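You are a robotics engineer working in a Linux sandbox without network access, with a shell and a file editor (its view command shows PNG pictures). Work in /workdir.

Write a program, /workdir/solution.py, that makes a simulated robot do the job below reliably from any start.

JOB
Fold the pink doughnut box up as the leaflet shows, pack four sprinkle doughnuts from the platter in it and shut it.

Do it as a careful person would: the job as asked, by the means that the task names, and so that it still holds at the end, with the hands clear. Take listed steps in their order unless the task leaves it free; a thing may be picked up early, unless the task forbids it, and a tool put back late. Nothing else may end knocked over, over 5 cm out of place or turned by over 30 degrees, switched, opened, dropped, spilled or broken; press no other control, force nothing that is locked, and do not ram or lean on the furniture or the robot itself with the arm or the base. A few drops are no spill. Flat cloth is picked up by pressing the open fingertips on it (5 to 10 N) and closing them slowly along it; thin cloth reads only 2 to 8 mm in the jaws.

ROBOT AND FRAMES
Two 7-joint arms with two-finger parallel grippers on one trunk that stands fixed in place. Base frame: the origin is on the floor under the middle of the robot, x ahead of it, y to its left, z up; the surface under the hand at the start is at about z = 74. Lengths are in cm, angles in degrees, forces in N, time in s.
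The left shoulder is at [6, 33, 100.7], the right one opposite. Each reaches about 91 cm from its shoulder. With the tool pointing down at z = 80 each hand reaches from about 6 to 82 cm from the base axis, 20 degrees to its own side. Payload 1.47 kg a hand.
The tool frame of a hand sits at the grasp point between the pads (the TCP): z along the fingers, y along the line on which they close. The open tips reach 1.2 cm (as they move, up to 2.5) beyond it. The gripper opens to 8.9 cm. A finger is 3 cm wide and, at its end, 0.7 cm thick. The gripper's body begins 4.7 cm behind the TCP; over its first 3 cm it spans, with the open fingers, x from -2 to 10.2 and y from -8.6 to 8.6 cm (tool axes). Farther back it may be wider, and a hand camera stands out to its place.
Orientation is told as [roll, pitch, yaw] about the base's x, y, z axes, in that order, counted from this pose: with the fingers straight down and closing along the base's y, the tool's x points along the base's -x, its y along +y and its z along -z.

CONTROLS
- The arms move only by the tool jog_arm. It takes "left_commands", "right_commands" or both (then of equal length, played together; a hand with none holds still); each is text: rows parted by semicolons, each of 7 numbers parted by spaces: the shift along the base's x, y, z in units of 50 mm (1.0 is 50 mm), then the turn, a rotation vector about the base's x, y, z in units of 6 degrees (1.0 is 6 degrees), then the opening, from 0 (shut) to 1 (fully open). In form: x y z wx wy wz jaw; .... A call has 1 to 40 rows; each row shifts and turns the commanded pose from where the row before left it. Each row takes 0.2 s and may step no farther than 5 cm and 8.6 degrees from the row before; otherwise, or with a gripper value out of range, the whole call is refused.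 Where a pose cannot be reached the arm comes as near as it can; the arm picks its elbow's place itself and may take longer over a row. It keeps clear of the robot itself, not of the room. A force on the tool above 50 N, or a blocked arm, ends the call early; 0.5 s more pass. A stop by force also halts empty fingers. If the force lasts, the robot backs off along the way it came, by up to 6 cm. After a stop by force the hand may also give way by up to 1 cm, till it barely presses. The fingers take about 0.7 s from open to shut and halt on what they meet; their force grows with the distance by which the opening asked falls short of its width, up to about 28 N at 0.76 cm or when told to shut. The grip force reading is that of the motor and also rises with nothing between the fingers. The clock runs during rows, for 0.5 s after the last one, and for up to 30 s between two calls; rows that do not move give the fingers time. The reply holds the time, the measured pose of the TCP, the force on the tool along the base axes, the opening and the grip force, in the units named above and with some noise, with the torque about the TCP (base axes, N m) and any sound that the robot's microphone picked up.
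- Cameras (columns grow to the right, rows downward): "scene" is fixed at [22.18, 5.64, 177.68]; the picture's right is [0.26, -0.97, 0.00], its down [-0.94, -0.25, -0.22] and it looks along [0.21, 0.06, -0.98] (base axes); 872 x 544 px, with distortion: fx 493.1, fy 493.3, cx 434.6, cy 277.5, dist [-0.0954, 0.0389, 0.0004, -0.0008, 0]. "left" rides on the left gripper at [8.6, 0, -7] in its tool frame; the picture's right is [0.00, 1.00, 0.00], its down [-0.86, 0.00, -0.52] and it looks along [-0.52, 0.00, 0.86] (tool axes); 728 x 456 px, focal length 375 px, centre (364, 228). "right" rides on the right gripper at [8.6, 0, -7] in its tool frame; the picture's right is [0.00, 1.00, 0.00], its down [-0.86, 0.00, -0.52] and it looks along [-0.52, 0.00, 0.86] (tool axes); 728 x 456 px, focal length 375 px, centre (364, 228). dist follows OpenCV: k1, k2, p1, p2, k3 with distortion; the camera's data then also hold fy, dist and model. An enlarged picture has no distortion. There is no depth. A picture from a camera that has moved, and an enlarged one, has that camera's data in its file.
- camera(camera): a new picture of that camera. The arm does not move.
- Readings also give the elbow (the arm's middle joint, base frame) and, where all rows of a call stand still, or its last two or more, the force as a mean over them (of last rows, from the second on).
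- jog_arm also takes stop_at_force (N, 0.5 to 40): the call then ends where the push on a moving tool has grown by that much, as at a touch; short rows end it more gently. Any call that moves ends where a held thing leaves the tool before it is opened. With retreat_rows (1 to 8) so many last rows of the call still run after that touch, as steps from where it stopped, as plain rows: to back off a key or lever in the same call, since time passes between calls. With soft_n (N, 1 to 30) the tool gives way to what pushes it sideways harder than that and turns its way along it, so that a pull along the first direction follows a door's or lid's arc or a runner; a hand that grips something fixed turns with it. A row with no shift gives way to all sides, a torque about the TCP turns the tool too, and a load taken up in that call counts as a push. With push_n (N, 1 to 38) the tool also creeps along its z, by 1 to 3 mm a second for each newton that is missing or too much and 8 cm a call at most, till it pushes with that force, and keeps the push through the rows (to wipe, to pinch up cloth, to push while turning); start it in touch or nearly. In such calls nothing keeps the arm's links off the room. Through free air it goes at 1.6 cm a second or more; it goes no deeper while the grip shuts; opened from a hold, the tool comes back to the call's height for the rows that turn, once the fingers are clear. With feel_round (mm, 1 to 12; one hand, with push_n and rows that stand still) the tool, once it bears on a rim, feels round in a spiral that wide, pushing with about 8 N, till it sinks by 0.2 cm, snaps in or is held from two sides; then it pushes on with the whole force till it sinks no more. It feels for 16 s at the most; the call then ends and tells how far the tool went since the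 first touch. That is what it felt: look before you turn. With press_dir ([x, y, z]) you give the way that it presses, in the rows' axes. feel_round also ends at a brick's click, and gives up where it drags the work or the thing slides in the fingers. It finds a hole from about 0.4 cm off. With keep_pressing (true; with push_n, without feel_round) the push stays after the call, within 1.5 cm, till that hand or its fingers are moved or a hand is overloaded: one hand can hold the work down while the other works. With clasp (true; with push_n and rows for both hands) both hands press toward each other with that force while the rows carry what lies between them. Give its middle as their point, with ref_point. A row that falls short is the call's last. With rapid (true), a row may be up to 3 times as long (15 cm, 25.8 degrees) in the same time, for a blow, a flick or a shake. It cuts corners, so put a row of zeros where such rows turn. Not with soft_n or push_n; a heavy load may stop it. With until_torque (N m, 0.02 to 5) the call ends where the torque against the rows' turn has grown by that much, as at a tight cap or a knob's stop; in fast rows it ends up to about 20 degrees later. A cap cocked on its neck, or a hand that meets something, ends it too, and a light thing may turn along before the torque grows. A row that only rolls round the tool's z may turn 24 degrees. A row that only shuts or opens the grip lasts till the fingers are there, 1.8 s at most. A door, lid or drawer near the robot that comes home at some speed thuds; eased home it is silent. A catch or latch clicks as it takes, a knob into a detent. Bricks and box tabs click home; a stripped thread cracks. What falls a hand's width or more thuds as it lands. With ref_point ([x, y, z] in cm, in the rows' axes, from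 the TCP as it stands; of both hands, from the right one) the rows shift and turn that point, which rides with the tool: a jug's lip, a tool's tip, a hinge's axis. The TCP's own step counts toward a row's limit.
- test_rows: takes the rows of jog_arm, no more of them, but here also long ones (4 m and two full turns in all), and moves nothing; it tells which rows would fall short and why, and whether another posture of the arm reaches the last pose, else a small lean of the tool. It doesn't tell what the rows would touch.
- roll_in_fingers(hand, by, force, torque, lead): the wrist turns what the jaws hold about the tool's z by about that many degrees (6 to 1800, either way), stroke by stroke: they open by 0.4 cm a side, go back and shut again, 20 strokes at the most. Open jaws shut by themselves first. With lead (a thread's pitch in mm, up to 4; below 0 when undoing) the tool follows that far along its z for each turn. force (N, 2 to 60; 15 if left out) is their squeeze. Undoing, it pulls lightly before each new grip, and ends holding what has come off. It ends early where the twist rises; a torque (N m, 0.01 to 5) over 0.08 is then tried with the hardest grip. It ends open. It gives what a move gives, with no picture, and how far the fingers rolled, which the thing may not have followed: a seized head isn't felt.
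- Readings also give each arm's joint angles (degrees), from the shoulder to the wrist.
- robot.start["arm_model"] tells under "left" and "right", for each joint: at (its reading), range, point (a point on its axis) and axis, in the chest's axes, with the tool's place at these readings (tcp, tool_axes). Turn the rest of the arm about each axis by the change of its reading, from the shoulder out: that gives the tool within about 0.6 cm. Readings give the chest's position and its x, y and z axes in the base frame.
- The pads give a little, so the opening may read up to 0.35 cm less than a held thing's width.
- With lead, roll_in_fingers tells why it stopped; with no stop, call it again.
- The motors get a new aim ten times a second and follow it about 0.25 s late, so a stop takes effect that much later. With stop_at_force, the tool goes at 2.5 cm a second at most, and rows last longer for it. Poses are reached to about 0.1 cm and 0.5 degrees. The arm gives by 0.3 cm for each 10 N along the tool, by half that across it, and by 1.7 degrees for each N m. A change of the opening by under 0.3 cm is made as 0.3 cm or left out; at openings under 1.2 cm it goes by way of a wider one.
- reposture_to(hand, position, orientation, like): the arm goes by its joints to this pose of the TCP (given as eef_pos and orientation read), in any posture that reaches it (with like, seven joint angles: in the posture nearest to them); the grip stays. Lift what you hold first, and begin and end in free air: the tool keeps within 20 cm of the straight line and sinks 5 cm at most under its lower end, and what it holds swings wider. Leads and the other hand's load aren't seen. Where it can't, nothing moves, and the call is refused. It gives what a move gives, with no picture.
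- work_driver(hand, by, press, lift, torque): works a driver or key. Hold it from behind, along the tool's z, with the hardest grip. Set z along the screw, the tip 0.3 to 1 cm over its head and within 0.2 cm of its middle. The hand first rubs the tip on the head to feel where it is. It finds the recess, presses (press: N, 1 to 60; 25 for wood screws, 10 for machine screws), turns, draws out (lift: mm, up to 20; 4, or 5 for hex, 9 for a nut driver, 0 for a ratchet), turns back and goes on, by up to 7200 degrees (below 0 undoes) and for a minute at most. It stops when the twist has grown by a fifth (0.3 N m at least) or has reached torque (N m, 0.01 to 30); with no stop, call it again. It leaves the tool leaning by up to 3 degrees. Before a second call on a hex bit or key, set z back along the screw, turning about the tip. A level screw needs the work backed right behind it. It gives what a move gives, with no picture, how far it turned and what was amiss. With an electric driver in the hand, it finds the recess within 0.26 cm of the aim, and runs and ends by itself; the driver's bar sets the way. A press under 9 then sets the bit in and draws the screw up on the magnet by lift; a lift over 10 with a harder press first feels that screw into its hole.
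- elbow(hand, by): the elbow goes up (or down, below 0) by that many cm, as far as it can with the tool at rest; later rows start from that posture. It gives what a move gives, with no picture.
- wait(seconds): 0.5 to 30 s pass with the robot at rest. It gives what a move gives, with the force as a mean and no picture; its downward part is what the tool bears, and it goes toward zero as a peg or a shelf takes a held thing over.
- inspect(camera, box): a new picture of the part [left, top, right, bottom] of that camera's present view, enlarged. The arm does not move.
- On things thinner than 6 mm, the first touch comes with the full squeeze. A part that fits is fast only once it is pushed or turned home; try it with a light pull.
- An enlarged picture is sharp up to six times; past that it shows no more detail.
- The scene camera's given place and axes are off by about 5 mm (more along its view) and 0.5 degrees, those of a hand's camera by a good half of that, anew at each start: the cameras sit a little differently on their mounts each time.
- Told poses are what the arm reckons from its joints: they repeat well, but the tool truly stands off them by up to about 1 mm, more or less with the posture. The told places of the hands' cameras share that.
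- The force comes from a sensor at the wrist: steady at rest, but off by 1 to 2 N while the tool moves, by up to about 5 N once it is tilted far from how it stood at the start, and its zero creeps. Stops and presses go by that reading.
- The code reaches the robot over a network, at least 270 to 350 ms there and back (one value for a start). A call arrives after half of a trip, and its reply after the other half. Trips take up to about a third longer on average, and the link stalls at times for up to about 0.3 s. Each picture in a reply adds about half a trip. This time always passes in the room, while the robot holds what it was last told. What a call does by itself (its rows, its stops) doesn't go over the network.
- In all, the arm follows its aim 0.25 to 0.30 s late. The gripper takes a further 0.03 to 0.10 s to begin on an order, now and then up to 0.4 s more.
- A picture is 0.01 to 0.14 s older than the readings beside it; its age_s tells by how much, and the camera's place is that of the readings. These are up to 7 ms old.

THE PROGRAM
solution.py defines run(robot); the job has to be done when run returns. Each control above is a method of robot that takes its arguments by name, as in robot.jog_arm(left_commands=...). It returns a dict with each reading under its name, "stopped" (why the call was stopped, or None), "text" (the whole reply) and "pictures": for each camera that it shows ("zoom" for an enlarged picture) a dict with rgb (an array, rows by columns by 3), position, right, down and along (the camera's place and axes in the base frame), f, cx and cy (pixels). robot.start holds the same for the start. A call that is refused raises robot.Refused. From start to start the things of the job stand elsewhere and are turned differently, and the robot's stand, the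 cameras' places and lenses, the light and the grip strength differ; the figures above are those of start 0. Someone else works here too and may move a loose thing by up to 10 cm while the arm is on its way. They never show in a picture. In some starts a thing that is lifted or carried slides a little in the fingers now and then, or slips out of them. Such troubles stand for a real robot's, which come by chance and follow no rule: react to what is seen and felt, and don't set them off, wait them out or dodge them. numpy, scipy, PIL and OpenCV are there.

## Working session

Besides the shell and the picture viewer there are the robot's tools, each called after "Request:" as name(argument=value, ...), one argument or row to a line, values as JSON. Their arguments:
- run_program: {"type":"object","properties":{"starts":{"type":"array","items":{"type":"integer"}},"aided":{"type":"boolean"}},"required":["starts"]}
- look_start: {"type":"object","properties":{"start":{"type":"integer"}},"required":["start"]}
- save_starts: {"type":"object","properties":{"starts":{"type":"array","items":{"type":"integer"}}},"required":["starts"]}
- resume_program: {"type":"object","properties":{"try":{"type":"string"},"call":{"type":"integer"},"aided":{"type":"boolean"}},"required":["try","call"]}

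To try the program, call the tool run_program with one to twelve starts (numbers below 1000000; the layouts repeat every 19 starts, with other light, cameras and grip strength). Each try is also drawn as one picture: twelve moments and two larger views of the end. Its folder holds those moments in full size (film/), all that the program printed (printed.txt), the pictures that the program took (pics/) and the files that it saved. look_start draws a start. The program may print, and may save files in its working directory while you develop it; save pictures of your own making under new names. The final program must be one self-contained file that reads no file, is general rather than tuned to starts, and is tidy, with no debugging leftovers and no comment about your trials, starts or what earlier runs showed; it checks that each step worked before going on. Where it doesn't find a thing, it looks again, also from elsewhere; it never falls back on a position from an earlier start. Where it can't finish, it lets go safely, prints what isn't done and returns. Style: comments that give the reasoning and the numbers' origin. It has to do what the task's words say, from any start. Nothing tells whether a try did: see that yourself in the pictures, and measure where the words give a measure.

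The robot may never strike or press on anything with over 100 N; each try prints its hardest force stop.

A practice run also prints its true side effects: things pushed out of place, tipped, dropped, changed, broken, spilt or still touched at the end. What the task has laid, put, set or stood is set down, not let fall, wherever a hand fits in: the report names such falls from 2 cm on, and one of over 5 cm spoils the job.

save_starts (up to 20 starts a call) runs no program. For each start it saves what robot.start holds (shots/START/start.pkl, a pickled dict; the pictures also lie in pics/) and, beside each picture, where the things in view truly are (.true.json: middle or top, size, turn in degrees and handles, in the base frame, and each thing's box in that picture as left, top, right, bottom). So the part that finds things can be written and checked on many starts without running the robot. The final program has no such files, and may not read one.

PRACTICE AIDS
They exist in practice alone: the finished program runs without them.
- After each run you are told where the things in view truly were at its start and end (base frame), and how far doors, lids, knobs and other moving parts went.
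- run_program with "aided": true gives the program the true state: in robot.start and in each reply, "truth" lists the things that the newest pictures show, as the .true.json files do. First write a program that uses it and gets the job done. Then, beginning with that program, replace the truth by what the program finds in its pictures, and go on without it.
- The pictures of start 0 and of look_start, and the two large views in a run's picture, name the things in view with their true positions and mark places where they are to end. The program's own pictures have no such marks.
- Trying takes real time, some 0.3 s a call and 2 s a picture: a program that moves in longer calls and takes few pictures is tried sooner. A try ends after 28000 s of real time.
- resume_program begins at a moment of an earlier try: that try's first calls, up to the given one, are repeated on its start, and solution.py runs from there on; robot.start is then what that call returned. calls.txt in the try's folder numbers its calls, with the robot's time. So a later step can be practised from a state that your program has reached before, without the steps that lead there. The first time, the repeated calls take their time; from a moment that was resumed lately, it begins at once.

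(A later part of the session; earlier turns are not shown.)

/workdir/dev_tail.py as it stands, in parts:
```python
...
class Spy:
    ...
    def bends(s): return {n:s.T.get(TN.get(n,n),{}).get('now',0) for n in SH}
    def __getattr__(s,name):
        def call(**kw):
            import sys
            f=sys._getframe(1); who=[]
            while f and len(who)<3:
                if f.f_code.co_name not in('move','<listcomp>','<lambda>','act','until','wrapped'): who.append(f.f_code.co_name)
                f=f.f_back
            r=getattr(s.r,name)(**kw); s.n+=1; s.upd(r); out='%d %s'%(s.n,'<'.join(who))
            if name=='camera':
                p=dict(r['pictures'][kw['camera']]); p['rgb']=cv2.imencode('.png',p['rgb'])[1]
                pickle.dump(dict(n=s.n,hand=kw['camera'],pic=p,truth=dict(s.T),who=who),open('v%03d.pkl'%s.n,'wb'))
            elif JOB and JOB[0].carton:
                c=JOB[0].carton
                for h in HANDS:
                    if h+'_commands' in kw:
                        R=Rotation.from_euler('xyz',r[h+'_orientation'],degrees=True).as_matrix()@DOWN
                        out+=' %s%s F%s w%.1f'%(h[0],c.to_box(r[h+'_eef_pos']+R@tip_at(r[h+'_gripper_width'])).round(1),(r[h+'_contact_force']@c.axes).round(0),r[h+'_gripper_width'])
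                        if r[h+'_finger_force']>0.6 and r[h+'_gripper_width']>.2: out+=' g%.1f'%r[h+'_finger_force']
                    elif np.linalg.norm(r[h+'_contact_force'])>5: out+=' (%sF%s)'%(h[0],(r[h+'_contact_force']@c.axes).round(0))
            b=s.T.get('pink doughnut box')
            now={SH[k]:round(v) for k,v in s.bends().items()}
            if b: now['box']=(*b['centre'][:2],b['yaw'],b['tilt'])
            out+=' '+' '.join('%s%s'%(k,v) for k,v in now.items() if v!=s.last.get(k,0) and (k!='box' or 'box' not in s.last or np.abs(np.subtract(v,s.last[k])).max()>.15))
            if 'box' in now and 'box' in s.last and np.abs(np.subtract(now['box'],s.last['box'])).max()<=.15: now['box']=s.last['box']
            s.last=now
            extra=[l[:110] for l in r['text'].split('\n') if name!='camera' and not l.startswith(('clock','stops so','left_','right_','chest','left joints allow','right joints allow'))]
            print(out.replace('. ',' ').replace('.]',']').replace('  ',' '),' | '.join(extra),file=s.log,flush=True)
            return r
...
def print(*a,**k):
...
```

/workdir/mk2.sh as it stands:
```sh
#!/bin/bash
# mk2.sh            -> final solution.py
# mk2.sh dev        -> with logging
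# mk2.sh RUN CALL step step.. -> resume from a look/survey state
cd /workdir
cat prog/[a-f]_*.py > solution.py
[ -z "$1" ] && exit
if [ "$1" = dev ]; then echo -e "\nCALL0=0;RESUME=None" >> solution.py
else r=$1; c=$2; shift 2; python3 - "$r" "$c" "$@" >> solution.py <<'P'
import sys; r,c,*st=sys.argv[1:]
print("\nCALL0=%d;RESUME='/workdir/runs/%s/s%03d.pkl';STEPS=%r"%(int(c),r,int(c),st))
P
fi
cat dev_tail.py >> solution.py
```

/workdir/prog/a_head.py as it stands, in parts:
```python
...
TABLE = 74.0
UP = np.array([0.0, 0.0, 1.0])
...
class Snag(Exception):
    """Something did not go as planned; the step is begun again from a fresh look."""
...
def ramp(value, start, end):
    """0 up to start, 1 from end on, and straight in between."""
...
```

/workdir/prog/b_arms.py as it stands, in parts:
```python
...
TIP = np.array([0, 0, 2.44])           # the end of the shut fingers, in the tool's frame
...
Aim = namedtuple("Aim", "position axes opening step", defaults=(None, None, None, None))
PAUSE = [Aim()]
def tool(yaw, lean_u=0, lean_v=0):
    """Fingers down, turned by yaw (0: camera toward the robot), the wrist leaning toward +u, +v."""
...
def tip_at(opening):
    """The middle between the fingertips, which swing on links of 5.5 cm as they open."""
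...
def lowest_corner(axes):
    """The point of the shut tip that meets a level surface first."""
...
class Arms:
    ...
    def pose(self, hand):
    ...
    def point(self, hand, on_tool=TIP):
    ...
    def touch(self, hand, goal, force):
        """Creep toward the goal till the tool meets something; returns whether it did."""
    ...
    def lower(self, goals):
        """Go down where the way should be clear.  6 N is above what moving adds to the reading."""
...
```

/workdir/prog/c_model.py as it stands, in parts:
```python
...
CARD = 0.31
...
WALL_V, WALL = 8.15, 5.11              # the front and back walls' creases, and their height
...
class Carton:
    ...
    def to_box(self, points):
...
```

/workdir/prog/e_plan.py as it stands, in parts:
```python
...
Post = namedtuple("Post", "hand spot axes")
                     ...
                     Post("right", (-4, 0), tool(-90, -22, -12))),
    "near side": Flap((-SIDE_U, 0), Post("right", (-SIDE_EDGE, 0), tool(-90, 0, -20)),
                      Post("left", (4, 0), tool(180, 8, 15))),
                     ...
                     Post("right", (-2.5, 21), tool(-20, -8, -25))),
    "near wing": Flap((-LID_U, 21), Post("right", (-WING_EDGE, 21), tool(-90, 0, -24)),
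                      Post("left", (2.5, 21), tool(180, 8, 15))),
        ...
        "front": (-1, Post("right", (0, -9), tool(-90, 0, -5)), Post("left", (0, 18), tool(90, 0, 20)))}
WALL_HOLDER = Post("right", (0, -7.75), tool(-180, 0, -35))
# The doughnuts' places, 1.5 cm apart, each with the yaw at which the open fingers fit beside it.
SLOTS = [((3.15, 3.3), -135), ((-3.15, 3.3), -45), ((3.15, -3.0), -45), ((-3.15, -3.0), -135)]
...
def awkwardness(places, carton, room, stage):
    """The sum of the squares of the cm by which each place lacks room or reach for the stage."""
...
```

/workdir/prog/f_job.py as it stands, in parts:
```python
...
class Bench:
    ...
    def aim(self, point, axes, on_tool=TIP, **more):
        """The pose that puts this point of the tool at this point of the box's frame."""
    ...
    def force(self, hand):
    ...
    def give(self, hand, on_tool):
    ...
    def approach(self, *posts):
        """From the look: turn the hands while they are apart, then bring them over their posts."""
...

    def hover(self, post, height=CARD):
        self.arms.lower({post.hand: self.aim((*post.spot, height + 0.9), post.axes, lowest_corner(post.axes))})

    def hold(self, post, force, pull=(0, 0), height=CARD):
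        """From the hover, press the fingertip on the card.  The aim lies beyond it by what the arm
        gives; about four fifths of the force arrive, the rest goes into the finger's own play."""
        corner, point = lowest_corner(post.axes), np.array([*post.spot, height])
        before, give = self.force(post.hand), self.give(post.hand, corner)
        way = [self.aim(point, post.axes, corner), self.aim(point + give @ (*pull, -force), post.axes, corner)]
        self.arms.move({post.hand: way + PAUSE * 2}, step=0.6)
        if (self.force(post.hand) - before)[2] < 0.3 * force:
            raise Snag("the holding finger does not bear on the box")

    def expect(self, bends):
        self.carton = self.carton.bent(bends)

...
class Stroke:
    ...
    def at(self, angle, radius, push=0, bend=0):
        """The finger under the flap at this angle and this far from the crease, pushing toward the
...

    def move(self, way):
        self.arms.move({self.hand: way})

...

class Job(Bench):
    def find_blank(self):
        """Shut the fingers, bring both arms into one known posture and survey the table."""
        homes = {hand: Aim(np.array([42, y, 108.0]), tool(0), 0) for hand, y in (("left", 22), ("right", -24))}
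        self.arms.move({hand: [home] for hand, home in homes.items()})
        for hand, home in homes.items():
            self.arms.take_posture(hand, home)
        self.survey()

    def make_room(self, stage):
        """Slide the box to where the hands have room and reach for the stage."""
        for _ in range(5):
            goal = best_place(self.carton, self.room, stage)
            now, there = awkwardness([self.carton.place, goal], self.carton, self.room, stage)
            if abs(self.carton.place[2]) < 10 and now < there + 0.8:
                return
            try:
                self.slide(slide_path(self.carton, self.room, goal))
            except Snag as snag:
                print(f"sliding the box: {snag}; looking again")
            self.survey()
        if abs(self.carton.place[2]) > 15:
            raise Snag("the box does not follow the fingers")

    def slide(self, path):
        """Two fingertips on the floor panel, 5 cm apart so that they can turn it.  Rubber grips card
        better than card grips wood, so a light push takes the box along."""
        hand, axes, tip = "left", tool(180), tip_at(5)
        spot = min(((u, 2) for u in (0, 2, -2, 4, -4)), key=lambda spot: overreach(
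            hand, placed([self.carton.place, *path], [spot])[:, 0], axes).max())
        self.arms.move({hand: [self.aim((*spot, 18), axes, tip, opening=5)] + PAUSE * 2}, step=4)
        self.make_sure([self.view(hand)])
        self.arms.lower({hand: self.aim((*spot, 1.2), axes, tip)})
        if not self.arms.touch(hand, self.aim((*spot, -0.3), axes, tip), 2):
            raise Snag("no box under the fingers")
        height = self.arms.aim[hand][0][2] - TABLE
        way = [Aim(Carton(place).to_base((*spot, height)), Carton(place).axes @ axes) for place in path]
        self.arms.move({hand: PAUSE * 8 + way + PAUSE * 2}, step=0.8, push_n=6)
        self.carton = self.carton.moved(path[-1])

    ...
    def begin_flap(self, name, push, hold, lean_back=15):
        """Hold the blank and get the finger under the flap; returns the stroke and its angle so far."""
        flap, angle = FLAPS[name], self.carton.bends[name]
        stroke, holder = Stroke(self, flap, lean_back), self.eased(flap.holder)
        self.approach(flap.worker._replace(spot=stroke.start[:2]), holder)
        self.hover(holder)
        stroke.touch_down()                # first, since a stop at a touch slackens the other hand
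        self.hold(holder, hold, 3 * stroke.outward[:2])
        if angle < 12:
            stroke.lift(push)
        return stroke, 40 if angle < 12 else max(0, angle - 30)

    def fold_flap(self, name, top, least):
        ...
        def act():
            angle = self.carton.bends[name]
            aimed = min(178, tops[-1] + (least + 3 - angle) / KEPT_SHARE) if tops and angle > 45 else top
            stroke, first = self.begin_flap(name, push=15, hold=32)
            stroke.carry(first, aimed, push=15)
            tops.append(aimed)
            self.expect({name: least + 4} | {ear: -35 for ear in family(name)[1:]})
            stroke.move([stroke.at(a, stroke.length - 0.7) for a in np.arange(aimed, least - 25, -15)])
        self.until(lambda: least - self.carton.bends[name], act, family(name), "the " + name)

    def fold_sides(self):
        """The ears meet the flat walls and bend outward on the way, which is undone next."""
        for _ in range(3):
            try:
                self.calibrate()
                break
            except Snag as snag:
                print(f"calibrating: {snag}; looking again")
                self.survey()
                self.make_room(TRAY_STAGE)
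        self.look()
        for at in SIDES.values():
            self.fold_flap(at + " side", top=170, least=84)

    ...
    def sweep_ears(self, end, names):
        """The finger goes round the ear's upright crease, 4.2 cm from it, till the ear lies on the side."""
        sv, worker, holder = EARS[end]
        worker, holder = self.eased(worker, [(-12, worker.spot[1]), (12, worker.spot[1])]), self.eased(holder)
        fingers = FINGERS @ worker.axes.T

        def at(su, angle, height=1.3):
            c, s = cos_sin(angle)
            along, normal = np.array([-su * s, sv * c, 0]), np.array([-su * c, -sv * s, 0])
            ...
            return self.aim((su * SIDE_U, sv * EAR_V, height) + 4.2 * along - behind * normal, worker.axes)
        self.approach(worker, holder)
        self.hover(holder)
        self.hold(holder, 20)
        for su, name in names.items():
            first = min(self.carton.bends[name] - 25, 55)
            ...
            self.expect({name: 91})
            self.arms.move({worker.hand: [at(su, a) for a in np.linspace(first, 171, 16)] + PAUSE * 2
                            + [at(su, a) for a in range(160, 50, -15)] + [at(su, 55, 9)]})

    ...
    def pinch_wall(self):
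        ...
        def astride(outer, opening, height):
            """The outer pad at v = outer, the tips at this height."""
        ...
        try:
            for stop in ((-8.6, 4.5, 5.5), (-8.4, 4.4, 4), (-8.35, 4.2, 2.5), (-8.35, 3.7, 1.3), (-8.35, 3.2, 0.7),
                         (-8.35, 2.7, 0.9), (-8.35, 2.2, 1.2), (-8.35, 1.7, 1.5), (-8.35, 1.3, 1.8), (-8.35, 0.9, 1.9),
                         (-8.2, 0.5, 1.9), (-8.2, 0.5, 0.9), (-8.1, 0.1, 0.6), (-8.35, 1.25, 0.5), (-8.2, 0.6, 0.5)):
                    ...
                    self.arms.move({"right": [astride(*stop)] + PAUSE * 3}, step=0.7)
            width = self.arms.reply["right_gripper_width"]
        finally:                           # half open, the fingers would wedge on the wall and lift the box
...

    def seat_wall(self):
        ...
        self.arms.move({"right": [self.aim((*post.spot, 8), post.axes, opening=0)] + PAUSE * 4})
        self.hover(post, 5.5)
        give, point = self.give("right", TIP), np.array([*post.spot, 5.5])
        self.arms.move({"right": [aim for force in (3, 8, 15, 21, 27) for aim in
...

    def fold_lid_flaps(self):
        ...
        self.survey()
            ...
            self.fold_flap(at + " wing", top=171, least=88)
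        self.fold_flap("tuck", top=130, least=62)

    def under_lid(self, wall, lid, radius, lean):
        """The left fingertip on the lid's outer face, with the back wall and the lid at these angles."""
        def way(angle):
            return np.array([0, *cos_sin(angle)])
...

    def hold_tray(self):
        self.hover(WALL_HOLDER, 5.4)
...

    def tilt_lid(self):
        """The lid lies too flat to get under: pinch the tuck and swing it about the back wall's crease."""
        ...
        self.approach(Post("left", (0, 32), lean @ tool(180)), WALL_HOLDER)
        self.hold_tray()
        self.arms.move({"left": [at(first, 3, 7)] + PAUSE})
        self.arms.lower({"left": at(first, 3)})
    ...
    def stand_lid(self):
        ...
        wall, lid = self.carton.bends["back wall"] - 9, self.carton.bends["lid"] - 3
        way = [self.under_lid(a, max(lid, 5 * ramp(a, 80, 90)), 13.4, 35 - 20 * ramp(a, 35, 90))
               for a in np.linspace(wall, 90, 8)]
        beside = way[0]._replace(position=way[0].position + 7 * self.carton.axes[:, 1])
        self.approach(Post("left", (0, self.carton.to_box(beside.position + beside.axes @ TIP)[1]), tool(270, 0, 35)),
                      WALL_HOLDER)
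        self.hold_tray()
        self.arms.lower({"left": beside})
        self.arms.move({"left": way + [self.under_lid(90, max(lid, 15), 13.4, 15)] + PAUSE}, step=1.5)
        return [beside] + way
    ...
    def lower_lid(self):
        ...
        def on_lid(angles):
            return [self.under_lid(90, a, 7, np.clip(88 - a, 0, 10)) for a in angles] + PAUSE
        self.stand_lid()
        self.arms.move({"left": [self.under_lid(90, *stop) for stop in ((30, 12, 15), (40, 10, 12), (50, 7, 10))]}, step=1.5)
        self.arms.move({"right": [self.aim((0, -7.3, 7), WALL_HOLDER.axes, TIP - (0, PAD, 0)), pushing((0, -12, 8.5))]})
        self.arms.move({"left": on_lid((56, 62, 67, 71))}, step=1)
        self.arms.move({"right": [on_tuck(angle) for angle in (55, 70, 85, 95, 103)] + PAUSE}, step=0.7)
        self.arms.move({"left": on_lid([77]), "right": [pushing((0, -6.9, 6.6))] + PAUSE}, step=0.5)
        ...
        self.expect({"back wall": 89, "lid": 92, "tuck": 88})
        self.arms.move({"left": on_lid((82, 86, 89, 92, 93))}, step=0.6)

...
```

```bash
cd /workdir && cat > lg <<'E'
#!/bin/bash
# lg RUN a b [a b ...]
L=/workdir/runs/$1/log.txt; shift
while [ -n "$1" ]; do awk -v a=$1 -v b=$2 '$1+0>=a && $1+0<=b && $2 !~ /^(view|part|raise_cam)/' $L | sed -E 's/<[a-z_<]+//; s/the force on the tool //; s/stopped in row/ST/; s/\(left hand\)|\(right hand\)//; s/changed by as.*/touch/; s/\(the readings.*//; s/ w0.0//g; s/-0([] ])/0\1/g' | cut -c1-140; echo; shift 2; done
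E
chmod +x lg; ./lg 055_start3 243 272 365 370 381 385 396 401 412 415 425 438 521 526
```

```text
243 touch r[ -2.9 -20.8  0.3] F[0 1 0]  ST 4 : touch
244 hold l[0 2.7 0.6] F[ 3 3 25]  
245 feel_edge (lF[ 3 2 24]) r[ -2.8 -20.3  0.3] F[0 0 0]  
246 feel_edge (lF[ 3 3 25]) r[ -2.9 -19.6  0.3] F[0 -3 0]  
247 lift (lF[ 3 3 25]) r[ -2.8 -18  5.5] F[ 1 -3 0] FW19 WT12 IW11 
248 carry (lF[ 2 3 25]) r[-2.8 -7.8 10.7] F[ 1 0 0] NS90 NFE90 FFE90 FW88 WT8 IW7 
249 fold_over (lF[ 2 3 25]) r[-1.8 -5  6.4] F[1 0 4] FW90 WT67 IW12 
250 pinch_wall (lF[ 2 3 25]) r[-0.9 -6.5 7.1] F[1 1 2] w4.6 WT62 IW8 
251 pinch_wall (lF[ 2 4 25]) r[-0.8 -6.5 5.9] F[-1 -3 6] w4.6 g0.9 WT75 IW10 
252 pinch_wall (lF[ 2 4 25]) r[-0.9 -6.3 4.1] F[ 1 -1 2] w4.3 FS90 WT97 IW12 
253 pinch_wall (lF[ 2 3 25]) r[-0.9 -6.2 2.7] F[0 1 4] w4.1 WT98 IW31 
254 pinch_wall (lF[ 2 3 25]) r[-1 -6.4 1.4] F[1 2 3] w3.6 g1.5 IW45 
255 pinch_wall (lF[ 2 3 25]) r[-0.9 -6.6 0.8] F[0 1 3] w3.1 g1.6 IW55 
256 pinch_wall r[-1.1 -7  0.9] F[ 1 1 -1] w2.8 g1.3 FW89 WT96 IW62 ST 4 : the held thing left the tool; the commanded pose is now the measur
257 pinch_wall r[-1 -7.1 1.2] F[ 0 1 -2] w2.4 g5.3 WT91 IW71 BW1 box(44.1, 16.7, 7.0, 1) 
258 pinch_wall (lF[-1 -1 5]) r[-1 -7.4 1.5] F[ 1 3 -2] w2.0 g11.2 WT82 IW84 BW2 box(44.2, 16.6, 7.0, 2) 
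259 pinch_wall (lF[-1 -1 6]) r[-1 -7.6 1.7] F[ 1 3 -2] w1.6 g11.2 WT74 IW97 BW3 box(44.2, 16.6, 7.0, 3) 
260 pinch_wall (lF[-1 -1 6]) r[-1 -7.9 1.8] F[ 0 1 -3] w1.1 g5.4 NBE85 FW90 WT69 IW109 
261 pinch_wall (lF[-1 -1 6]) r[-1 -8  1.7] F[ 1 1 -5] w1.0 g15.8 WT71 IW110 BW2 box(44.2, 16.5, 6.0, 2) 
262 pinch_wall r[-0.9 -7.9 1 ] F[ 1 0 2] w0.9 g14.9 WT72 IW108 BW0 box(44.2, 16.6, 7.0, 0) 
263 pinch_wall r[-0.9 -7.9 1 ] F[-1 0 9] w0.9 g14.9 WT73 
264 pinch_wall r[-1 -7.7 0.4] F[0 -1 -1] w1.3 WT77 IW102 
265 pinch_wall r[-1 -7.8 0.5] F[ 0 2 0] w0.9 g17.0 WT78 
266 pinch_wall r[-1 -7.7 0.8] F[ 0 1 0] w4.0 IW101 
267 rise r[-1 -7.7 8 ] F[0 1 -1] w4.0  
268 seat_wall r[ 0 -7.7 8 ] F[0 1 0]  
269 lower r[ 0 -7.7 6.3] F[0 1 0]  
270 seat_wall r[ 0 -7.6 5.4] F[ 3 3 21] FW89 WT89 IW90 heard: click, click
271 rise l[0  2.7 12.9] F[ 0 0 1] r[0 -7.6 12.9] F[ 0 0 0]  

365 feel_edge l[0 34  0.1] F[ 0 0 0] (rF[ 3 3 24])  
366 feel_edge l[0 33.5 0.1] F[0 9 0] (rF[ 3 2 25])  
367 lift l[0 32.7 2.1] F[ 1 12 3] (rF[ 1 -2 26]) TU30 
368 carry l[-0.1 26.6 2.9] F[0 2 0] (rF[ 1 -1 26]) TU133 
369 fold_flap l[ 0 32.1 2.6] F[-1 2 4] (rF[ 1 -2 26]) TU48 
370 rise l[0 32.1 13 ] F[ 0 0 0] r[ 0.9 18.7 13 ] F[ 0 1 0] TU54 

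381 touch l[ 0 34.2 0 ] F[ 0 -1 0]  ST 5 : touch
382 hold r[ 1 18.9 0.5] F[ 3 2 24]  
383 carry l[-0.1 26  2 ] F[1 0 2] (rF[ 3 2 24]) TU149 
384 fold_flap l[ 0.1 32.2 2.7] F[0 2 4] (rF[ 2 2 25]) TU49 
385 rise l[ 0.1 32.2 13 ] F[ 0 0 0] r[ 0.9 18.9 12.9] F[ 0 1 -1] TU62 box(44.0, 16.3, 7.0, 0) 

396 tilt_lid l[-0.1 32.7 7.8] F[0 0 1] w3.0 (rF[ 1 2 11])  
397 lower l[0 29.5 1.7] F[0 0 1] w3.0 (rF[ 1 1 10])  
398 tilt_lid l[0 29.5 1.7] F[0 0 1] w0.3 g21.8 (rF[ 1 1 11])  
399 tilt_lid l[0 27 10.2] F[ 1 -1 0] w0.3 g21.8 (rF[ 0 0 11]) FW90 WT90 LID2 
400 tilt_lid l[0 27 10.2] F[ 0 0 0] w3.0 (rF[ 1 1 11]) TU64 LID0 
401 tilt_lid l[0 27.9 15.5] F[ 0 0 0] w3.0 (rF[ 1 1 11]) TU65 

412 lower l[-0.1 34.7 4 ] F[ 0 0 1] (rF[ 1 2 11])  
413 lower l[ 0 34.8 1 ] F[0 0 1] (rF[ 2 2 11])  
414 stand_lid l[0  6.2 17.9] F[0 0 0] (rF[ 1 0 11]) FW90 LID12 box(43.9, 16.2, 7.0, 3) 
415 stand l[-0.1 34.8 1 ] F[0 0 1] (rF[ 2 2 11]) FW89 LID0 box(43.9, 16.2, 7.0, 0) 

427 pick r[ -0.1 -29.4  7 ] F[0 1 -1] w5.8  
429 pick r[ 0 -29.7  7 ] F[ 0 1 -1] w5.8  
430 lower r[ 0 -29.7  3.5] F[0 1 0] w5.8  
431 touch r[ 0 -29.7  1.2] F[0 1 0] w5.8  ST 15 : touch
432 pick r[ -0.2 -29.7  1.3] F[0 1 -1] w3.7 g1.1  
433 carry r[3.1 3.2 6.9] F[ 0 1 -1] w3.7  
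436 touch r[3.1 3.3 0.7] F[0 1 1] w3.7 g1.9  
437 carry r[3 3.2 3.7] F[0 1 0] w5.8  
438 rise l[0 22.4 24 ] F[0 0 1] r[ 3  3.1 13.3] F[ 0 1 -1] w5.8  

521 lower r[ 0.1 -7.3 6.6] F[ 0 1 -1] NBE87 FBE87 
522 hold r[0 -7.2 5.6] F[ 1 2 11]  
523 lower l[ 0.2 20.9 16.2] F[ 0 0 1] (rF[ 1 3 11])  
524 stand_lid l[ 1.3 0.9 17.4] F[0 2 3] NS89 NW89 FWi90 FW90 LID58 box(45.2, 15.2, 3.0, 7) ST 20 : passed its limit at 58 N 
525 rise l[ 1.2 1 23.8] F[ 0 0 0] r[ 0.3 -8.2 12.9] F[0 2 -1] FS89 FWi89 TU79 FW89 LID50 box(45.1, 13.9, 4.0, 0) 
```

```bash
cd /workdir && cat > tm.py <<'E'
import sys,collections,re
r='runs/'+sys.argv[1]
T={int(l.split()[0]):float(l.split()[1]) for l in open(r+'/calls.txt') if l[0].isdigit()}
c=collections.defaultdict(lambda:[0,0]); 
for l in open(r+'/log.txt'):
    w=l.split()
    if w and w[0].isdigit() and int(w[0]) in T:
        n=int(w[0]); k=w[1].split('<')[0]; c[k][0]+=1; c[k][1]+=T[n]-T.get(n-1,0)
print('; '.join('%s %d %.0f'%(k,*v) for k,v in sorted(c.items(),key=lambda kv:-kv[1][1])))
E
python3 tm.py 055_start3; ls runs/055_start3/pics | wc -l; du -sh runs/055_start3; df -h /workdir | tail -1
```

```text
lower 60 297; raise_cameras 47 185; approach 48 152; rise 33 78; carry 17 76; touch 22 73; sweep_ears 16 72; view 152 68; part 33 67; hold 24 56; lift 10 49; pinch_wall 17 34; feel_edge 21 31; pick 12 30; stand_lid 5 28; slide 4 25; calibrate 6 22; fold_flap 8 20; lower_lid 7 14; tilt_lid 5 14; push_sides 4 12; stand 1 7; seat_wall 2 6; fold_over 1 4; take_posture 2 3; find_blank 1 2
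310
144M	runs/055_start3
/dev/vda        252G  2.0G   80G   3% /
```

```bash
cd /workdir && cat > ed.py <<'E'
def sub(path,*pairs):
    s=open(path).read()
    for old,new in zip(pairs[::2],pairs[1::2]):
        if isinstance(old,tuple):
            i=s.index(old[0]); j=s.index(old[1],i); s=s[:i]+new+s[j:]
        else:
            assert s.count(old)==1,(s.count(old),old); s=s.replace(old,new)
    open(path,'w').write(s)
E
python3 - <<'E'
from ed import sub
sub('prog/f_job.py',
('    def hover(self','    def hold(self'),'''    def hover(self, post, height=CARD):
        return self.aim((*post.spot, height + 0.9), post.axes, lowest_corner(post.axes))

''',
('    def move(self, way):','class Job('),'''    def move(self, way, step=3.0):
        self.arms.move({self.hand: way}, step)

    def push(self):
        return (self.bench.force(self.hand) - self.idle) @ self.outward

    def above_start(self, height):
        return self.bench.aim(self.start + height * UP, self.axes, self.corner)

    def touch_down(self):
        """Feel for the table beside the edge: the finger must get lower than the card's 3 mm."""
        self.idle = self.bench.force(self.hand)
        if not self.arms.touch(self.hand, self.above_start(-0.5), 2):
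            raise Snag("no table beside the flap")
        self.level = self.arms.point(self.hand, self.corner)[2] - TABLE
        self.give = self.bench.give(self.hand, self.corner)

    def press_edge(self, push):
        """Slide in along the table, bearing on it lest the finger ride up onto the card."""
        self.move([self.at(0, radius, bend=-2.5) for radius in (self.length + 0.6, self.length - 0.1)]
                  + [self.at(0, self.length, push, -2)] + PAUSE * 3, step=0.25)
        return self.push() > 0.25 * push

    def feel_edge(self, push):
        """Count the stroke from where the edge is felt."""
        for _ in range(3):
            if self.press_edge(push):
                felt = self.bench.carton.to_box(self.arms.point(self.hand, self.corner))
                self.crease += ((felt - self.crease) @ self.outward - self.length) * self.outward
                return
            self.crease -= 0.2 * self.outward
        raise Snag("the flap's edge is not to be felt")

    def lift(self, push):
        """Friction alone lifts the edge, and only in steps of 3 mm.  A first small lift leaves the
        edge just off the table, so that the finger gets a better hold for the second."""
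        def lift_by(heights, push):
            angles = np.degrees(np.divide(heights, self.length))
            self.move([self.at(a, self.length, push, min(CREASE_MOMENT, 1.2 * a) / self.length) for a in angles] + PAUSE)
            return angles[-1]

        def back_down(angle):
            self.move([self.at(angle, self.length + 1), self.above_start(0.8), self.above_start(0.2)._replace(step=0.3)])
        self.feel_edge(0.6 * push)
        back_down(lift_by((0, 0.15, 0.3, 0.5, 0.8, 1.1), 0.8 * push))
        for _ in range(4):
            self.press_edge(push)
            angle = lift_by([0, 0.15, *np.arange(0.35, 0.5 * self.length, 0.3)], push)
            if self.push() > 0.2 * push:
                return
            back_down(angle)
        raise Snag("the flap slips off the finger")

    def carry(self, first, top, push):
        """Swing the flap on; as it gets steep the push fades and the finger slides onto its face."""
        angles = [*np.arange(first, top - 1, 10), top]
        self.move([self.at(a, self.length - 0.7 * ramp(a, 30, 70), push * (1 - ramp(a, 30, 70)),
                           CREASE_MOMENT / self.length) for a in angles] + PAUSE * 2)

    def leave(self, top):
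        """Come back with the flap as it springs up, and go on level: lower down, the bar behind the
        pad would hook the flap's edge."""
        way = [self.at(a, self.length - 0.7) for a in np.linspace(top, 95, 6)]
        self.move(way + [Aim(way[-1].position + self.bench.carton.axes @ (4.5 * self.outward))])


CREASE_MOMENT = 22                     # N cm that bend a crease of this card


''',
'''        self.hover(holder)
        stroke.touch_down()  ''','''        self.arms.lower({holder.hand: self.hover(holder), stroke.hand: stroke.above_start(0.5)})
        stroke.touch_down()  ''',
'''            stroke.move([stroke.at(a, stroke.length - 0.7) for a in np.arange(aimed, least - 25, -15)])
''','''            stroke.leave(aimed)
''',
'min(178, tops','min(182, tops',
'top=170, least=84','top=178, least=86',
'''        self.approach(worker, holder)
        self.hover(holder)
        self.hold(holder, 20)
        for su, name in''','''        self.approach(worker, holder)
        self.take_hold(holder, 20)
        for su, name in''',
'''        self.approach(worker, holder)
        self.hover(holder)
        self.hold(holder, 20)
''','''        self.approach(worker, holder)
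        self.take_hold(holder, 20)
''',
'''    def expect(self''','''    def take_hold(self, post, force, height=CARD):
        self.arms.lower({post.hand: self.hover(post, height)})
        self.hold(post, force, height=height)

    def expect(self''',
'np.linspace(first, 171, 16)','np.linspace(first, 180, 16)',
"        self.hover(post, 5.5)\n","        self.arms.lower({post.hand: self.hover(post, 5.5)})\n",
('    def hold_tray','    def tilt_lid'),'',
"        self.hold_tray()\n        self.arms.move({\"left\": [at(first","        self.take_hold(WALL_HOLDER, 15, WALL_HEIGHT)\n        self.arms.move({\"left\": [at(first",
"        self.hold_tray()\n","        self.take_hold(WALL_HOLDER, 15, WALL_HEIGHT)\n",
'top=130, least=62','top=124, least=52',
('        try:\n            for stop in ((-8.6','            width = self'),'''        def follow(*stops):
            for stop in stops:
                with suppress(Slip):       # card that yields between the pads feels like a loss
                    self.arms.move({"right": [astride(*stop)] + PAUSE * 3}, step=0.7)
        try:
            follow((-8.6, 4.5, 5.5), (-8.4, 4.4, 4), (-8.35, 4.2, 2.5), (-8.35, 3.7, 1.3), (-8.35, 3.2, 0.7))
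            self.arms.move({"left": [Aim(*self.arms.pose("left"))]})      # from here on it only rests on the floor panel
            follow((-8.35, 2.7, 0.9), (-8.35, 2.2, 1.2), (-8.35, 1.7, 1.5), (-8.35, 1.3, 1.8), (-8.35, 0.9, 1.9),
                   (-8.2, 0.5, 1.9), (-8.2, 0.5, 0.9), (-8.35, 1.25, 0.5), (-8.2, 0.6, 0.5))
''',
('    def under_lid','        def way(angle)'),'''    def under_lid(self, wall, lid, radius=None):
        """The left fingertip on the lid's outer face, with the back wall and the lid at these angles.
        As the lid comes over, the finger stands up and moves toward the crease, out of the other's way."""
        radius = np.interp(lid, (15, 30, 40, 50), (13.4, 12, 10, 7))
        lean = np.interp(wall + lid, (35, 95, 120, 140, 168, 178), (35, 15, 15, 10, 10, 0))

''',
"def under_lid(self, wall, lid, radius=None)","def under_lid(self, wall, lid)",
'''        way = [self.under_lid(a, max(lid, 5 * ramp(a, 80, 90)), 13.4, 35 - 20 * ramp(a, 35, 90))
               for a in np.linspace(wall, 90, 8)]''','''        way = [self.under_lid(a, max(lid, 5 * ramp(a, 80, 90))) for a in np.linspace(wall, 90, 8)]''',
'''        self.approach(Post("left", (0, self.carton.to_box(beside.position + beside.axes @ TIP)[1]), tool(270, 0, 35)),
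                      WALL_HOLDER)''','''        spot = self.carton.to_box(beside.position + beside.axes @ TIP)[:2]
        self.approach(Post("left", spot, self.carton.axes.T @ beside.axes), WALL_HOLDER)''',
"self.under_lid(90, max(lid, 15), 13.4, 15)","self.under_lid(90, max(lid, 15))",
"return [self.under_lid(90, a, 7, np.clip(88 - a, 0, 10)) for a in angles] + PAUSE","return [self.under_lid(90, a) for a in angles] + PAUSE",
'''        self.arms.move({"left": [self.under_lid(90, *stop) for stop in ((30, 12, 15), (40, 10, 12), (50, 7, 10))]}, step=1.5)
''','''        self.arms.move({"left": on_lid(a for a in (30, 40, 50) if a > self.carton.bends["lid"] - 3)}, step=1.5)
''',
"for angle in (55, 70, 85, 95, 103)","for angle in (45, 60, 75, 88, 100)",
"on_lid((82, 86, 89, 92, 93))","on_lid((82, 86, 89, 92, 94))",
('            now, there = awkwardness','            try:\n                self.slide'),'''            now, there = awkwardness([self.carton.place, goal], self.carton, self.room, stage)
            near = np.linalg.norm((goal - self.carton.place) * (1, 1, 0.3)) < 1.2
            if abs(self.carton.place[2]) < 10 and (near or now < there + 0.8):
                return
''',
'''        self.arms.move({hand: PAUSE * 8 + way + PAUSE * 2}, step=0.8, push_n=6)''','''        last = way[-1].position - way[-4].position     # the fingers give by 0.7 cm before the box follows
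        way.append(Aim(way[-1].position + 0.7 * last / (np.linalg.norm(last) + 0.01)))
        self.arms.move({hand: PAUSE * 8 + way + PAUSE * 2}, step=0.8, push_n=6)''',
)
sub('prog/e_plan.py',"tool(-90, 0, -24)","tool(-90, 0, -20)","WALL_HOLDER = Post(\"right\", (0, -7.75), tool(-180, 0, -35))\n","WALL_HOLDER, WALL_HEIGHT = Post(\"right\", (0, -7.75), tool(-180, 0, -35)), WALL + CARD\n")
sub('dev_tail.py',"tip_at(r[h+'_gripper_width'])).round(1)","tip_at(r[h+'_gripper_width'])).round(2 if 'edge' in who[0] or 'lift' in who[0] else 1)")
E
./mk2.sh dev && python3 -c "import solution"
```

```text
(no output)
```

Request:
run_program(
  starts=[4,8,12],
  aided=true,
)

```text
start 4: the program ran to its end; ended at 131 s after 61 calls; force stops 0; side effects: none; picture: runs/056_start4/film.png
truly, at the start (base frame, cm): pink doughnut box middle [66.8, 22.6, 74.1], turned -8.0 degrees; sprinkle doughnut middle [64.6, -19.9, 75.7], turned 90.0 degrees; pink doughnut box inside top [66.8, 22.7, 74.3], turned -8.0 degrees; sprinkle doughnut middle [63.6, -30.9, 75.7], turned 20.0 degrees; sprinkle doughnut middle [69.5, -25.9, 75.7], turned 160.0 degrees; sprinkle doughnut middle [58.6, -24.8, 75.7], turned -50.0 degrees; pink doughnut box left front ear middle [55.2, 13.3, 74.1], turned to -0.0 degrees (shut 90.0, open 0.0); pink doughnut box left side middle [56.6, 24.0, 74.1], turned to -0.0 degrees (shut 90.0, open 0.0); pink doughnut box front wall middle [65.3, 11.9, 74.1], turned to -0.0 degrees (shut 90.0, open 0.0); pink doughnut box wall top middle [64.9, 9.1, 74.1], turned to -0.0 degrees (shut 90.0, open 0.0); pink doughnut box inner wall middle [64.5, 6.2, 74.1], turned to 0.0 degrees (shut 90.0, open 0.0); pink doughnut box left back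 ear middle [58.1, 34.5, 74.1], turned to 0.0 degrees (shut 90.0, open 0.0); platter middle [64.1, -25.3, 74.9], turned -50.0 degrees; pink doughnut box back wall middle [68.2, 33.2, 74.1], turned to -0.0 degrees (shut 90.0, open 0.0)
truly, at the end (base frame, cm): pink doughnut box middle [60.6, 18.8, 74.2], turned -10.0 degrees; sprinkle doughnut middle [64.6, -19.9, 75.7], turned 90.0 degrees; pink doughnut box inside top [60.6, 19.0, 74.3], turned -10.0 degrees; sprinkle doughnut middle [63.6, -30.9, 75.7], turned 20.0 degrees; sprinkle doughnut middle [69.5, -25.9, 75.7], turned 160.0 degrees; sprinkle doughnut middle [58.6, -24.8, 75.7], turned -50.0 degrees; platter middle [64.1, -25.3, 74.9], turned -50.0 degrees; pink doughnut box left lid wing middle [55.2, 41.3, 74.2], turned to 0.0 degrees (shut 90.0, open 0.0); pink doughnut box lid flap middle [65.8, 49.0, 74.1], turned to 0.0 degrees (shut 90.0, open 0.0); pink doughnut box lid middle [64.2, 39.4, 74.2], turned to -0.0 degrees (shut 90.0, open 0.0); pink doughnut box left back ear middle [52.4, 31.1, 74.2], turned to 0.0 degrees (shut 90.0, open 0.0)
truly, parts that move: pink doughnut box left front ear turns from 90 (shut) to 0 (open) degrees: -0 at the start, -0 to -0 on the way, 0 at the end; pink doughnut box left side turns from 90 (shut) to 0 (open) degrees: -0 at the start, -0 to -0 on the way, 0 at the end; pink doughnut box front wall turns from 90 (shut) to 0 (open) degrees: -0 at the start, -0 to -0 on the way, 0 at the end; pink doughnut box wall top turns from 90 (shut) to 0 (open) degrees: -0 at the start, -0 to -0 on the way, -0 at the end; pink doughnut box inner wall turns from 90 (shut) to 0 (open) degrees: 0 at the start, 0 to 0 on the way, -0 at the end; pink doughnut box left back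 ear turns from 90 (shut) to 0 (open) degrees: 0 at the start, 0 to 0 on the way, 0 at the end; pink doughnut box back wall turns from 90 (shut) to 0 (open) degrees: -0 at the start, -0 to -0 on the way, 0 at the end; pink doughnut box left lid wing turns from 90 (shut) to 0 (open) degrees: 0 at the start, 0 to 0 on the way, 0 at the end
the far side: left hand out of reach, approached as far as the arm can: row 3 (row 3: the arm is stretched; short by 1.3 cm and 1.0 degrees); looking again
the far side: left hand out of reach, approached as far as the arm can: row 3 (row 3: the arm is stretched; short by 1.8 cm and 1.0 degrees); looking again
the far side: left hand out of reach, approached as far as the arm can: row 3 (row 3: the arm is stretched; short by 1.7 cm and 1.0 degrees); looking again
the far side: left hand out of reach, approached as far as the arm can: row 3 (row 3: the arm is stretched; short by 1.6 cm and 1.0 degrees); looking again
Stopped, as the far side does not stay as it should.  Not done: the sides, the ears, the front wall, the lid's flaps, the back wall, packing the doughnuts, shutting the lid
calls 61 real 192 {'NS': 0, 'FS': 0, 'NFE': 0, 'FFE': 0, 'NBE': 0, 'FBE': 0, 'NW': 0, 'FWi': 0, 'TU': 0, 'FW': 0, 'WT': 0, 'IW': 0, 'BW': 0, 'LID': 0}

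start 8: the program ran to its end; ended at 193 s after 75 calls; force stops 0; side effects: none; picture: runs/056_start8/film.png
truly, at the start (base frame, cm): pink doughnut box middle [43.2, 29.8, 74.1], turned -21.0 degrees; sprinkle doughnut middle [39.3, 1.6, 75.7], turned -58.0 degrees; pink doughnut box inside top [43.3, 29.9, 74.3], turned -21.0 degrees; sprinkle doughnut middle [39.5, -6.1, 75.7], turned -128.0 degrees; sprinkle doughnut middle [47.2, -6.0, 75.7], turned 92.0 degrees; sprinkle doughnut middle [47.0, 1.9, 75.7], turned 162.0 degrees; platter middle [43.2, -2.1, 74.9], turned 92.0 degrees; leaflet middle [75.0, 28.7, 87.3], turned -102.0 degrees; pink doughnut box right back ear middle [56.6, 36.0, 74.1], turned to 0.0 degrees (shut 90.0, open 0.0); pink doughnut box right side middle [52.7, 26.1, 74.1], turned to -0.0 degrees (shut 90.0, open 0.0); pink doughnut box back wall middle [47.1, 39.8, 74.1], turned to -0.0 degrees (shut 90.0, open 0.0); pink doughnut box right lid wing middle [59.4, 46.3, 74.1], turned to 0.0 degrees (shut 90.0, open 0.0); pink doughnut box right front ear middle [48.8, 16.1, 74.1], turned to -0.0 degrees (shut 90.0, open 0.0); pink doughnut box lid middle [50.8, 49.3, 74.1], turned to 0.0 degrees (shut 90.0, open 0.0); pink doughnut box front wall middle [39.3, 19.8, 74.1], turned to -0.0 degrees (shut 90.0, open 0.0); pink doughnut box left back ear middle [37.6, 43.4, 74.1], turned to 0.0 degrees (shut 90.0, open 0.0)
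truly, at the end (base frame, cm): pink doughnut box middle [41.0, 30.2, 74.1], turned -21.0 degrees; sprinkle doughnut middle [39.3, 1.6, 75.7], turned -58.0 degrees; pink doughnut box inside top [41.0, 30.4, 74.3], turned -21.0 degrees; sprinkle doughnut middle [39.5, -6.1, 75.7], turned -128.0 degrees; sprinkle doughnut middle [47.2, -6.0, 75.7], turned 92.0 degrees; sprinkle doughnut middle [47.0, 1.9, 75.7], turned 162.0 degrees; pink doughnut box lid flap middle [51.7, 58.9, 74.1], turned to 0.0 degrees (shut 90.0, open 0.0); pink doughnut box left lid wing middle [39.8, 53.3, 74.2], turned to 0.0 degrees (shut 90.0, open 0.0); pink doughnut box lid middle [48.3, 49.8, 74.1], turned to 0.0 degrees (shut 90.0, open 0.0); pink doughnut box right lid wing middle [57.0, 46.9, 74.2], turned to 0.0 degrees (shut 90.0, open 0.0); pink doughnut box left back ear middle [35.2, 43.8, 74.2], turned to 0.0 degrees (shut 90.0, open 0.0); pink doughnut box back wall middle [44.7, 40.3, 74.1], turned to -0.0 degrees (shut 90.0, open 0.0); pink doughnut box right back ear middle [54.3, 36.6, 74.2], turned to 0.0 degrees (shut 90.0, open 0.0); pink doughnut box left side middle [31.4, 33.8, 74.2], turned to 0.0 degrees (shut 90.0, open 0.0)
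truly, parts that move: pink doughnut box right back ear turns from 90 (shut) to 0 (open) degrees: 0 at the start, 0 to 0 on the way, 0 at the end; pink doughnut box right side turns from 90 (shut) to 0 (open) degrees: -0 at the start, -0 to -0 on the way, 0 at the end; pink doughnut box back wall turns from 90 (shut) to 0 (open) degrees: -0 at the start, -0 to -0 on the way, -0 at the end; pink doughnut box right lid wing turns from 90 (shut) to 0 (open) degrees: 0 at the start, 0 to 0 on the way, 0 at the end; pink doughnut box right front ear turns from 90 (shut) to 0 (open) degrees: -0 at the start, -0 to -0 on the way, 0 at the end; pink doughnut box lid turns from 90 (shut) to 0 (open) degrees: 0 at the start, 0 to 0 on the way, 0 at the end; pink doughnut box front wall turns from 90 (shut) to 0 (open) degrees: -0 at the start, -0 to -0 on the way, 0 at the end; pink doughnut box left back ear turns from 90 (shut) to 0 (open) degrees: 0 at the start, 0 to 0 on the way, 0 at the end
Stopped, as the box does not follow the fingers.  Not done: sliding it within reach, the sides, the ears, the front wall, the lid's flaps, the back wall, packing the doughnuts, shutting the lid
calls 75 real 300 {'NS': 0, 'FS': 0, 'NFE': 0, 'FFE': 0, 'NBE': 0, 'FBE': 0, 'NW': 0, 'FWi': 0, 'TU': 0, 'FW': 0, 'WT': 0, 'IW': 0, 'BW': 0, 'LID': 0}

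start 12: the program ran to its end; ended at 204 s after 75 calls; force stops 0; side effects: none; picture: runs/056_start12/film.png
truly, at the start (base frame, cm): pink doughnut box middle [56.4, 23.8, 74.1], turned 64.0 degrees; sprinkle doughnut middle [53.1, -14.9, 75.7], turned 176.0 degrees; pink doughnut box inside top [56.3, 23.9, 74.3], turned 64.0 degrees; sprinkle doughnut middle [45.2, -14.4, 75.7], turned -114.0 degrees; sprinkle doughnut middle [44.8, -22.1, 75.7], turned 26.0 degrees; sprinkle doughnut middle [52.5, -22.7, 75.7], turned -44.0 degrees; pink doughnut box left back ear middle [42.4, 19.2, 74.1], turned to 0.0 degrees (shut 90.0, open 0.0); pink doughnut box left side middle [52.0, 14.6, 74.1], turned to -0.0 degrees (shut 90.0, open 0.0); pink doughnut box back wall middle [46.8, 28.4, 74.1], turned to -0.0 degrees (shut 90.0, open 0.0); pink doughnut box left lid wing middle [33.3, 24.7, 74.1], turned to 0.0 degrees (shut 90.0, open 0.0); pink doughnut box lid middle [37.6, 32.8, 74.1], turned to -0.0 degrees (shut 90.0, open 0.0); platter middle [48.9, -18.5, 74.9], turned 176.0 degrees; pink doughnut box left front ear middle [61.7, 10.0, 74.1], turned to -0.0 degrees (shut 90.0, open 0.0); pink doughnut box right back ear middle [51.2, 37.6, 74.1], turned to 0.0 degrees (shut 90.0, open 0.0); pink doughnut box front wall middle [66.1, 19.2, 74.1], turned to -0.0 degrees (shut 90.0, open 0.0); pink doughnut box right side middle [60.8, 33.0, 74.1], turned to -0.0 degrees (shut 90.0, open 0.0)
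truly, at the end (base frame, cm): pink doughnut box middle [54.8, 22.2, 74.2], turned 61.0 degrees; sprinkle doughnut middle [53.1, -14.9, 75.7], turned 176.0 degrees; pink doughnut box inside top [54.7, 22.3, 74.3], turned 61.0 degrees; sprinkle doughnut middle [45.2, -14.4, 75.7], turned -114.0 degrees; sprinkle doughnut middle [44.8, -22.1, 75.7], turned 26.0 degrees; sprinkle doughnut middle [52.5, -22.7, 75.7], turned -44.0 degrees; platter middle [48.9, -18.5, 74.9], turned 176.0 degrees; pink doughnut box right lid wing middle [40.6, 40.5, 74.2], turned to 0.0 degrees (shut 90.0, open 0.0); pink doughnut box right back ear middle [50.4, 36.3, 74.2], turned to 0.0 degrees (shut 90.0, open 0.0); pink doughnut box lid middle [36.5, 32.3, 74.2], turned to -0.0 degrees (shut 90.0, open 0.0); pink doughnut box lid flap middle [27.9, 37.0, 74.1], turned to -0.0 degrees (shut 90.0, open 0.0)
truly, parts that move: pink doughnut box left back ear turns from 90 (shut) to 0 (open) degrees: 0 at the start, 0 to 0 on the way, 0 at the end; pink doughnut box left side turns from 90 (shut) to 0 (open) degrees: -0 at the start, -0 to -0 on the way, 0 at the end; pink doughnut box back wall turns from 90 (shut) to 0 (open) degrees: -0 at the start, -0 to -0 on the way, 0 at the end; pink doughnut box left lid wing turns from 90 (shut) to 0 (open) degrees: 0 at the start, 0 to 0 on the way, 0 at the end; pink doughnut box lid turns from 90 (shut) to 0 (open) degrees: -0 at the start, -0 to -0 on the way, -0 at the end; pink doughnut box left front ear turns from 90 (shut) to 0 (open) degrees: -0 at the start, -0 to -0 on the way, 0 at the end; pink doughnut box right back ear turns from 90 (shut) to 0 (open) degrees: 0 at the start, 0 to 0 on the way, 0 at the end; pink doughnut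 box front wall turns from 90 (shut) to 0 (open) degrees: -0 at the start, -0 to -0 on the way, 0 at the end
Stopped, as the box does not follow the fingers.  Not done: sliding it within reach, the sides, the ears, the front wall, the lid's flaps, the back wall, packing the doughnuts, shutting the lid
calls 75 real 313 {'NS': 0, 'FS': 0, 'NFE': 0, 'FFE': 0, 'NBE': 0, 'FBE': 0, 'NW': 0, 'FWi': 0, 'TU': 0, 'FW': 0, 'WT': 0, 'IW': 0, 'BW': 0, 'LID': 0}
```

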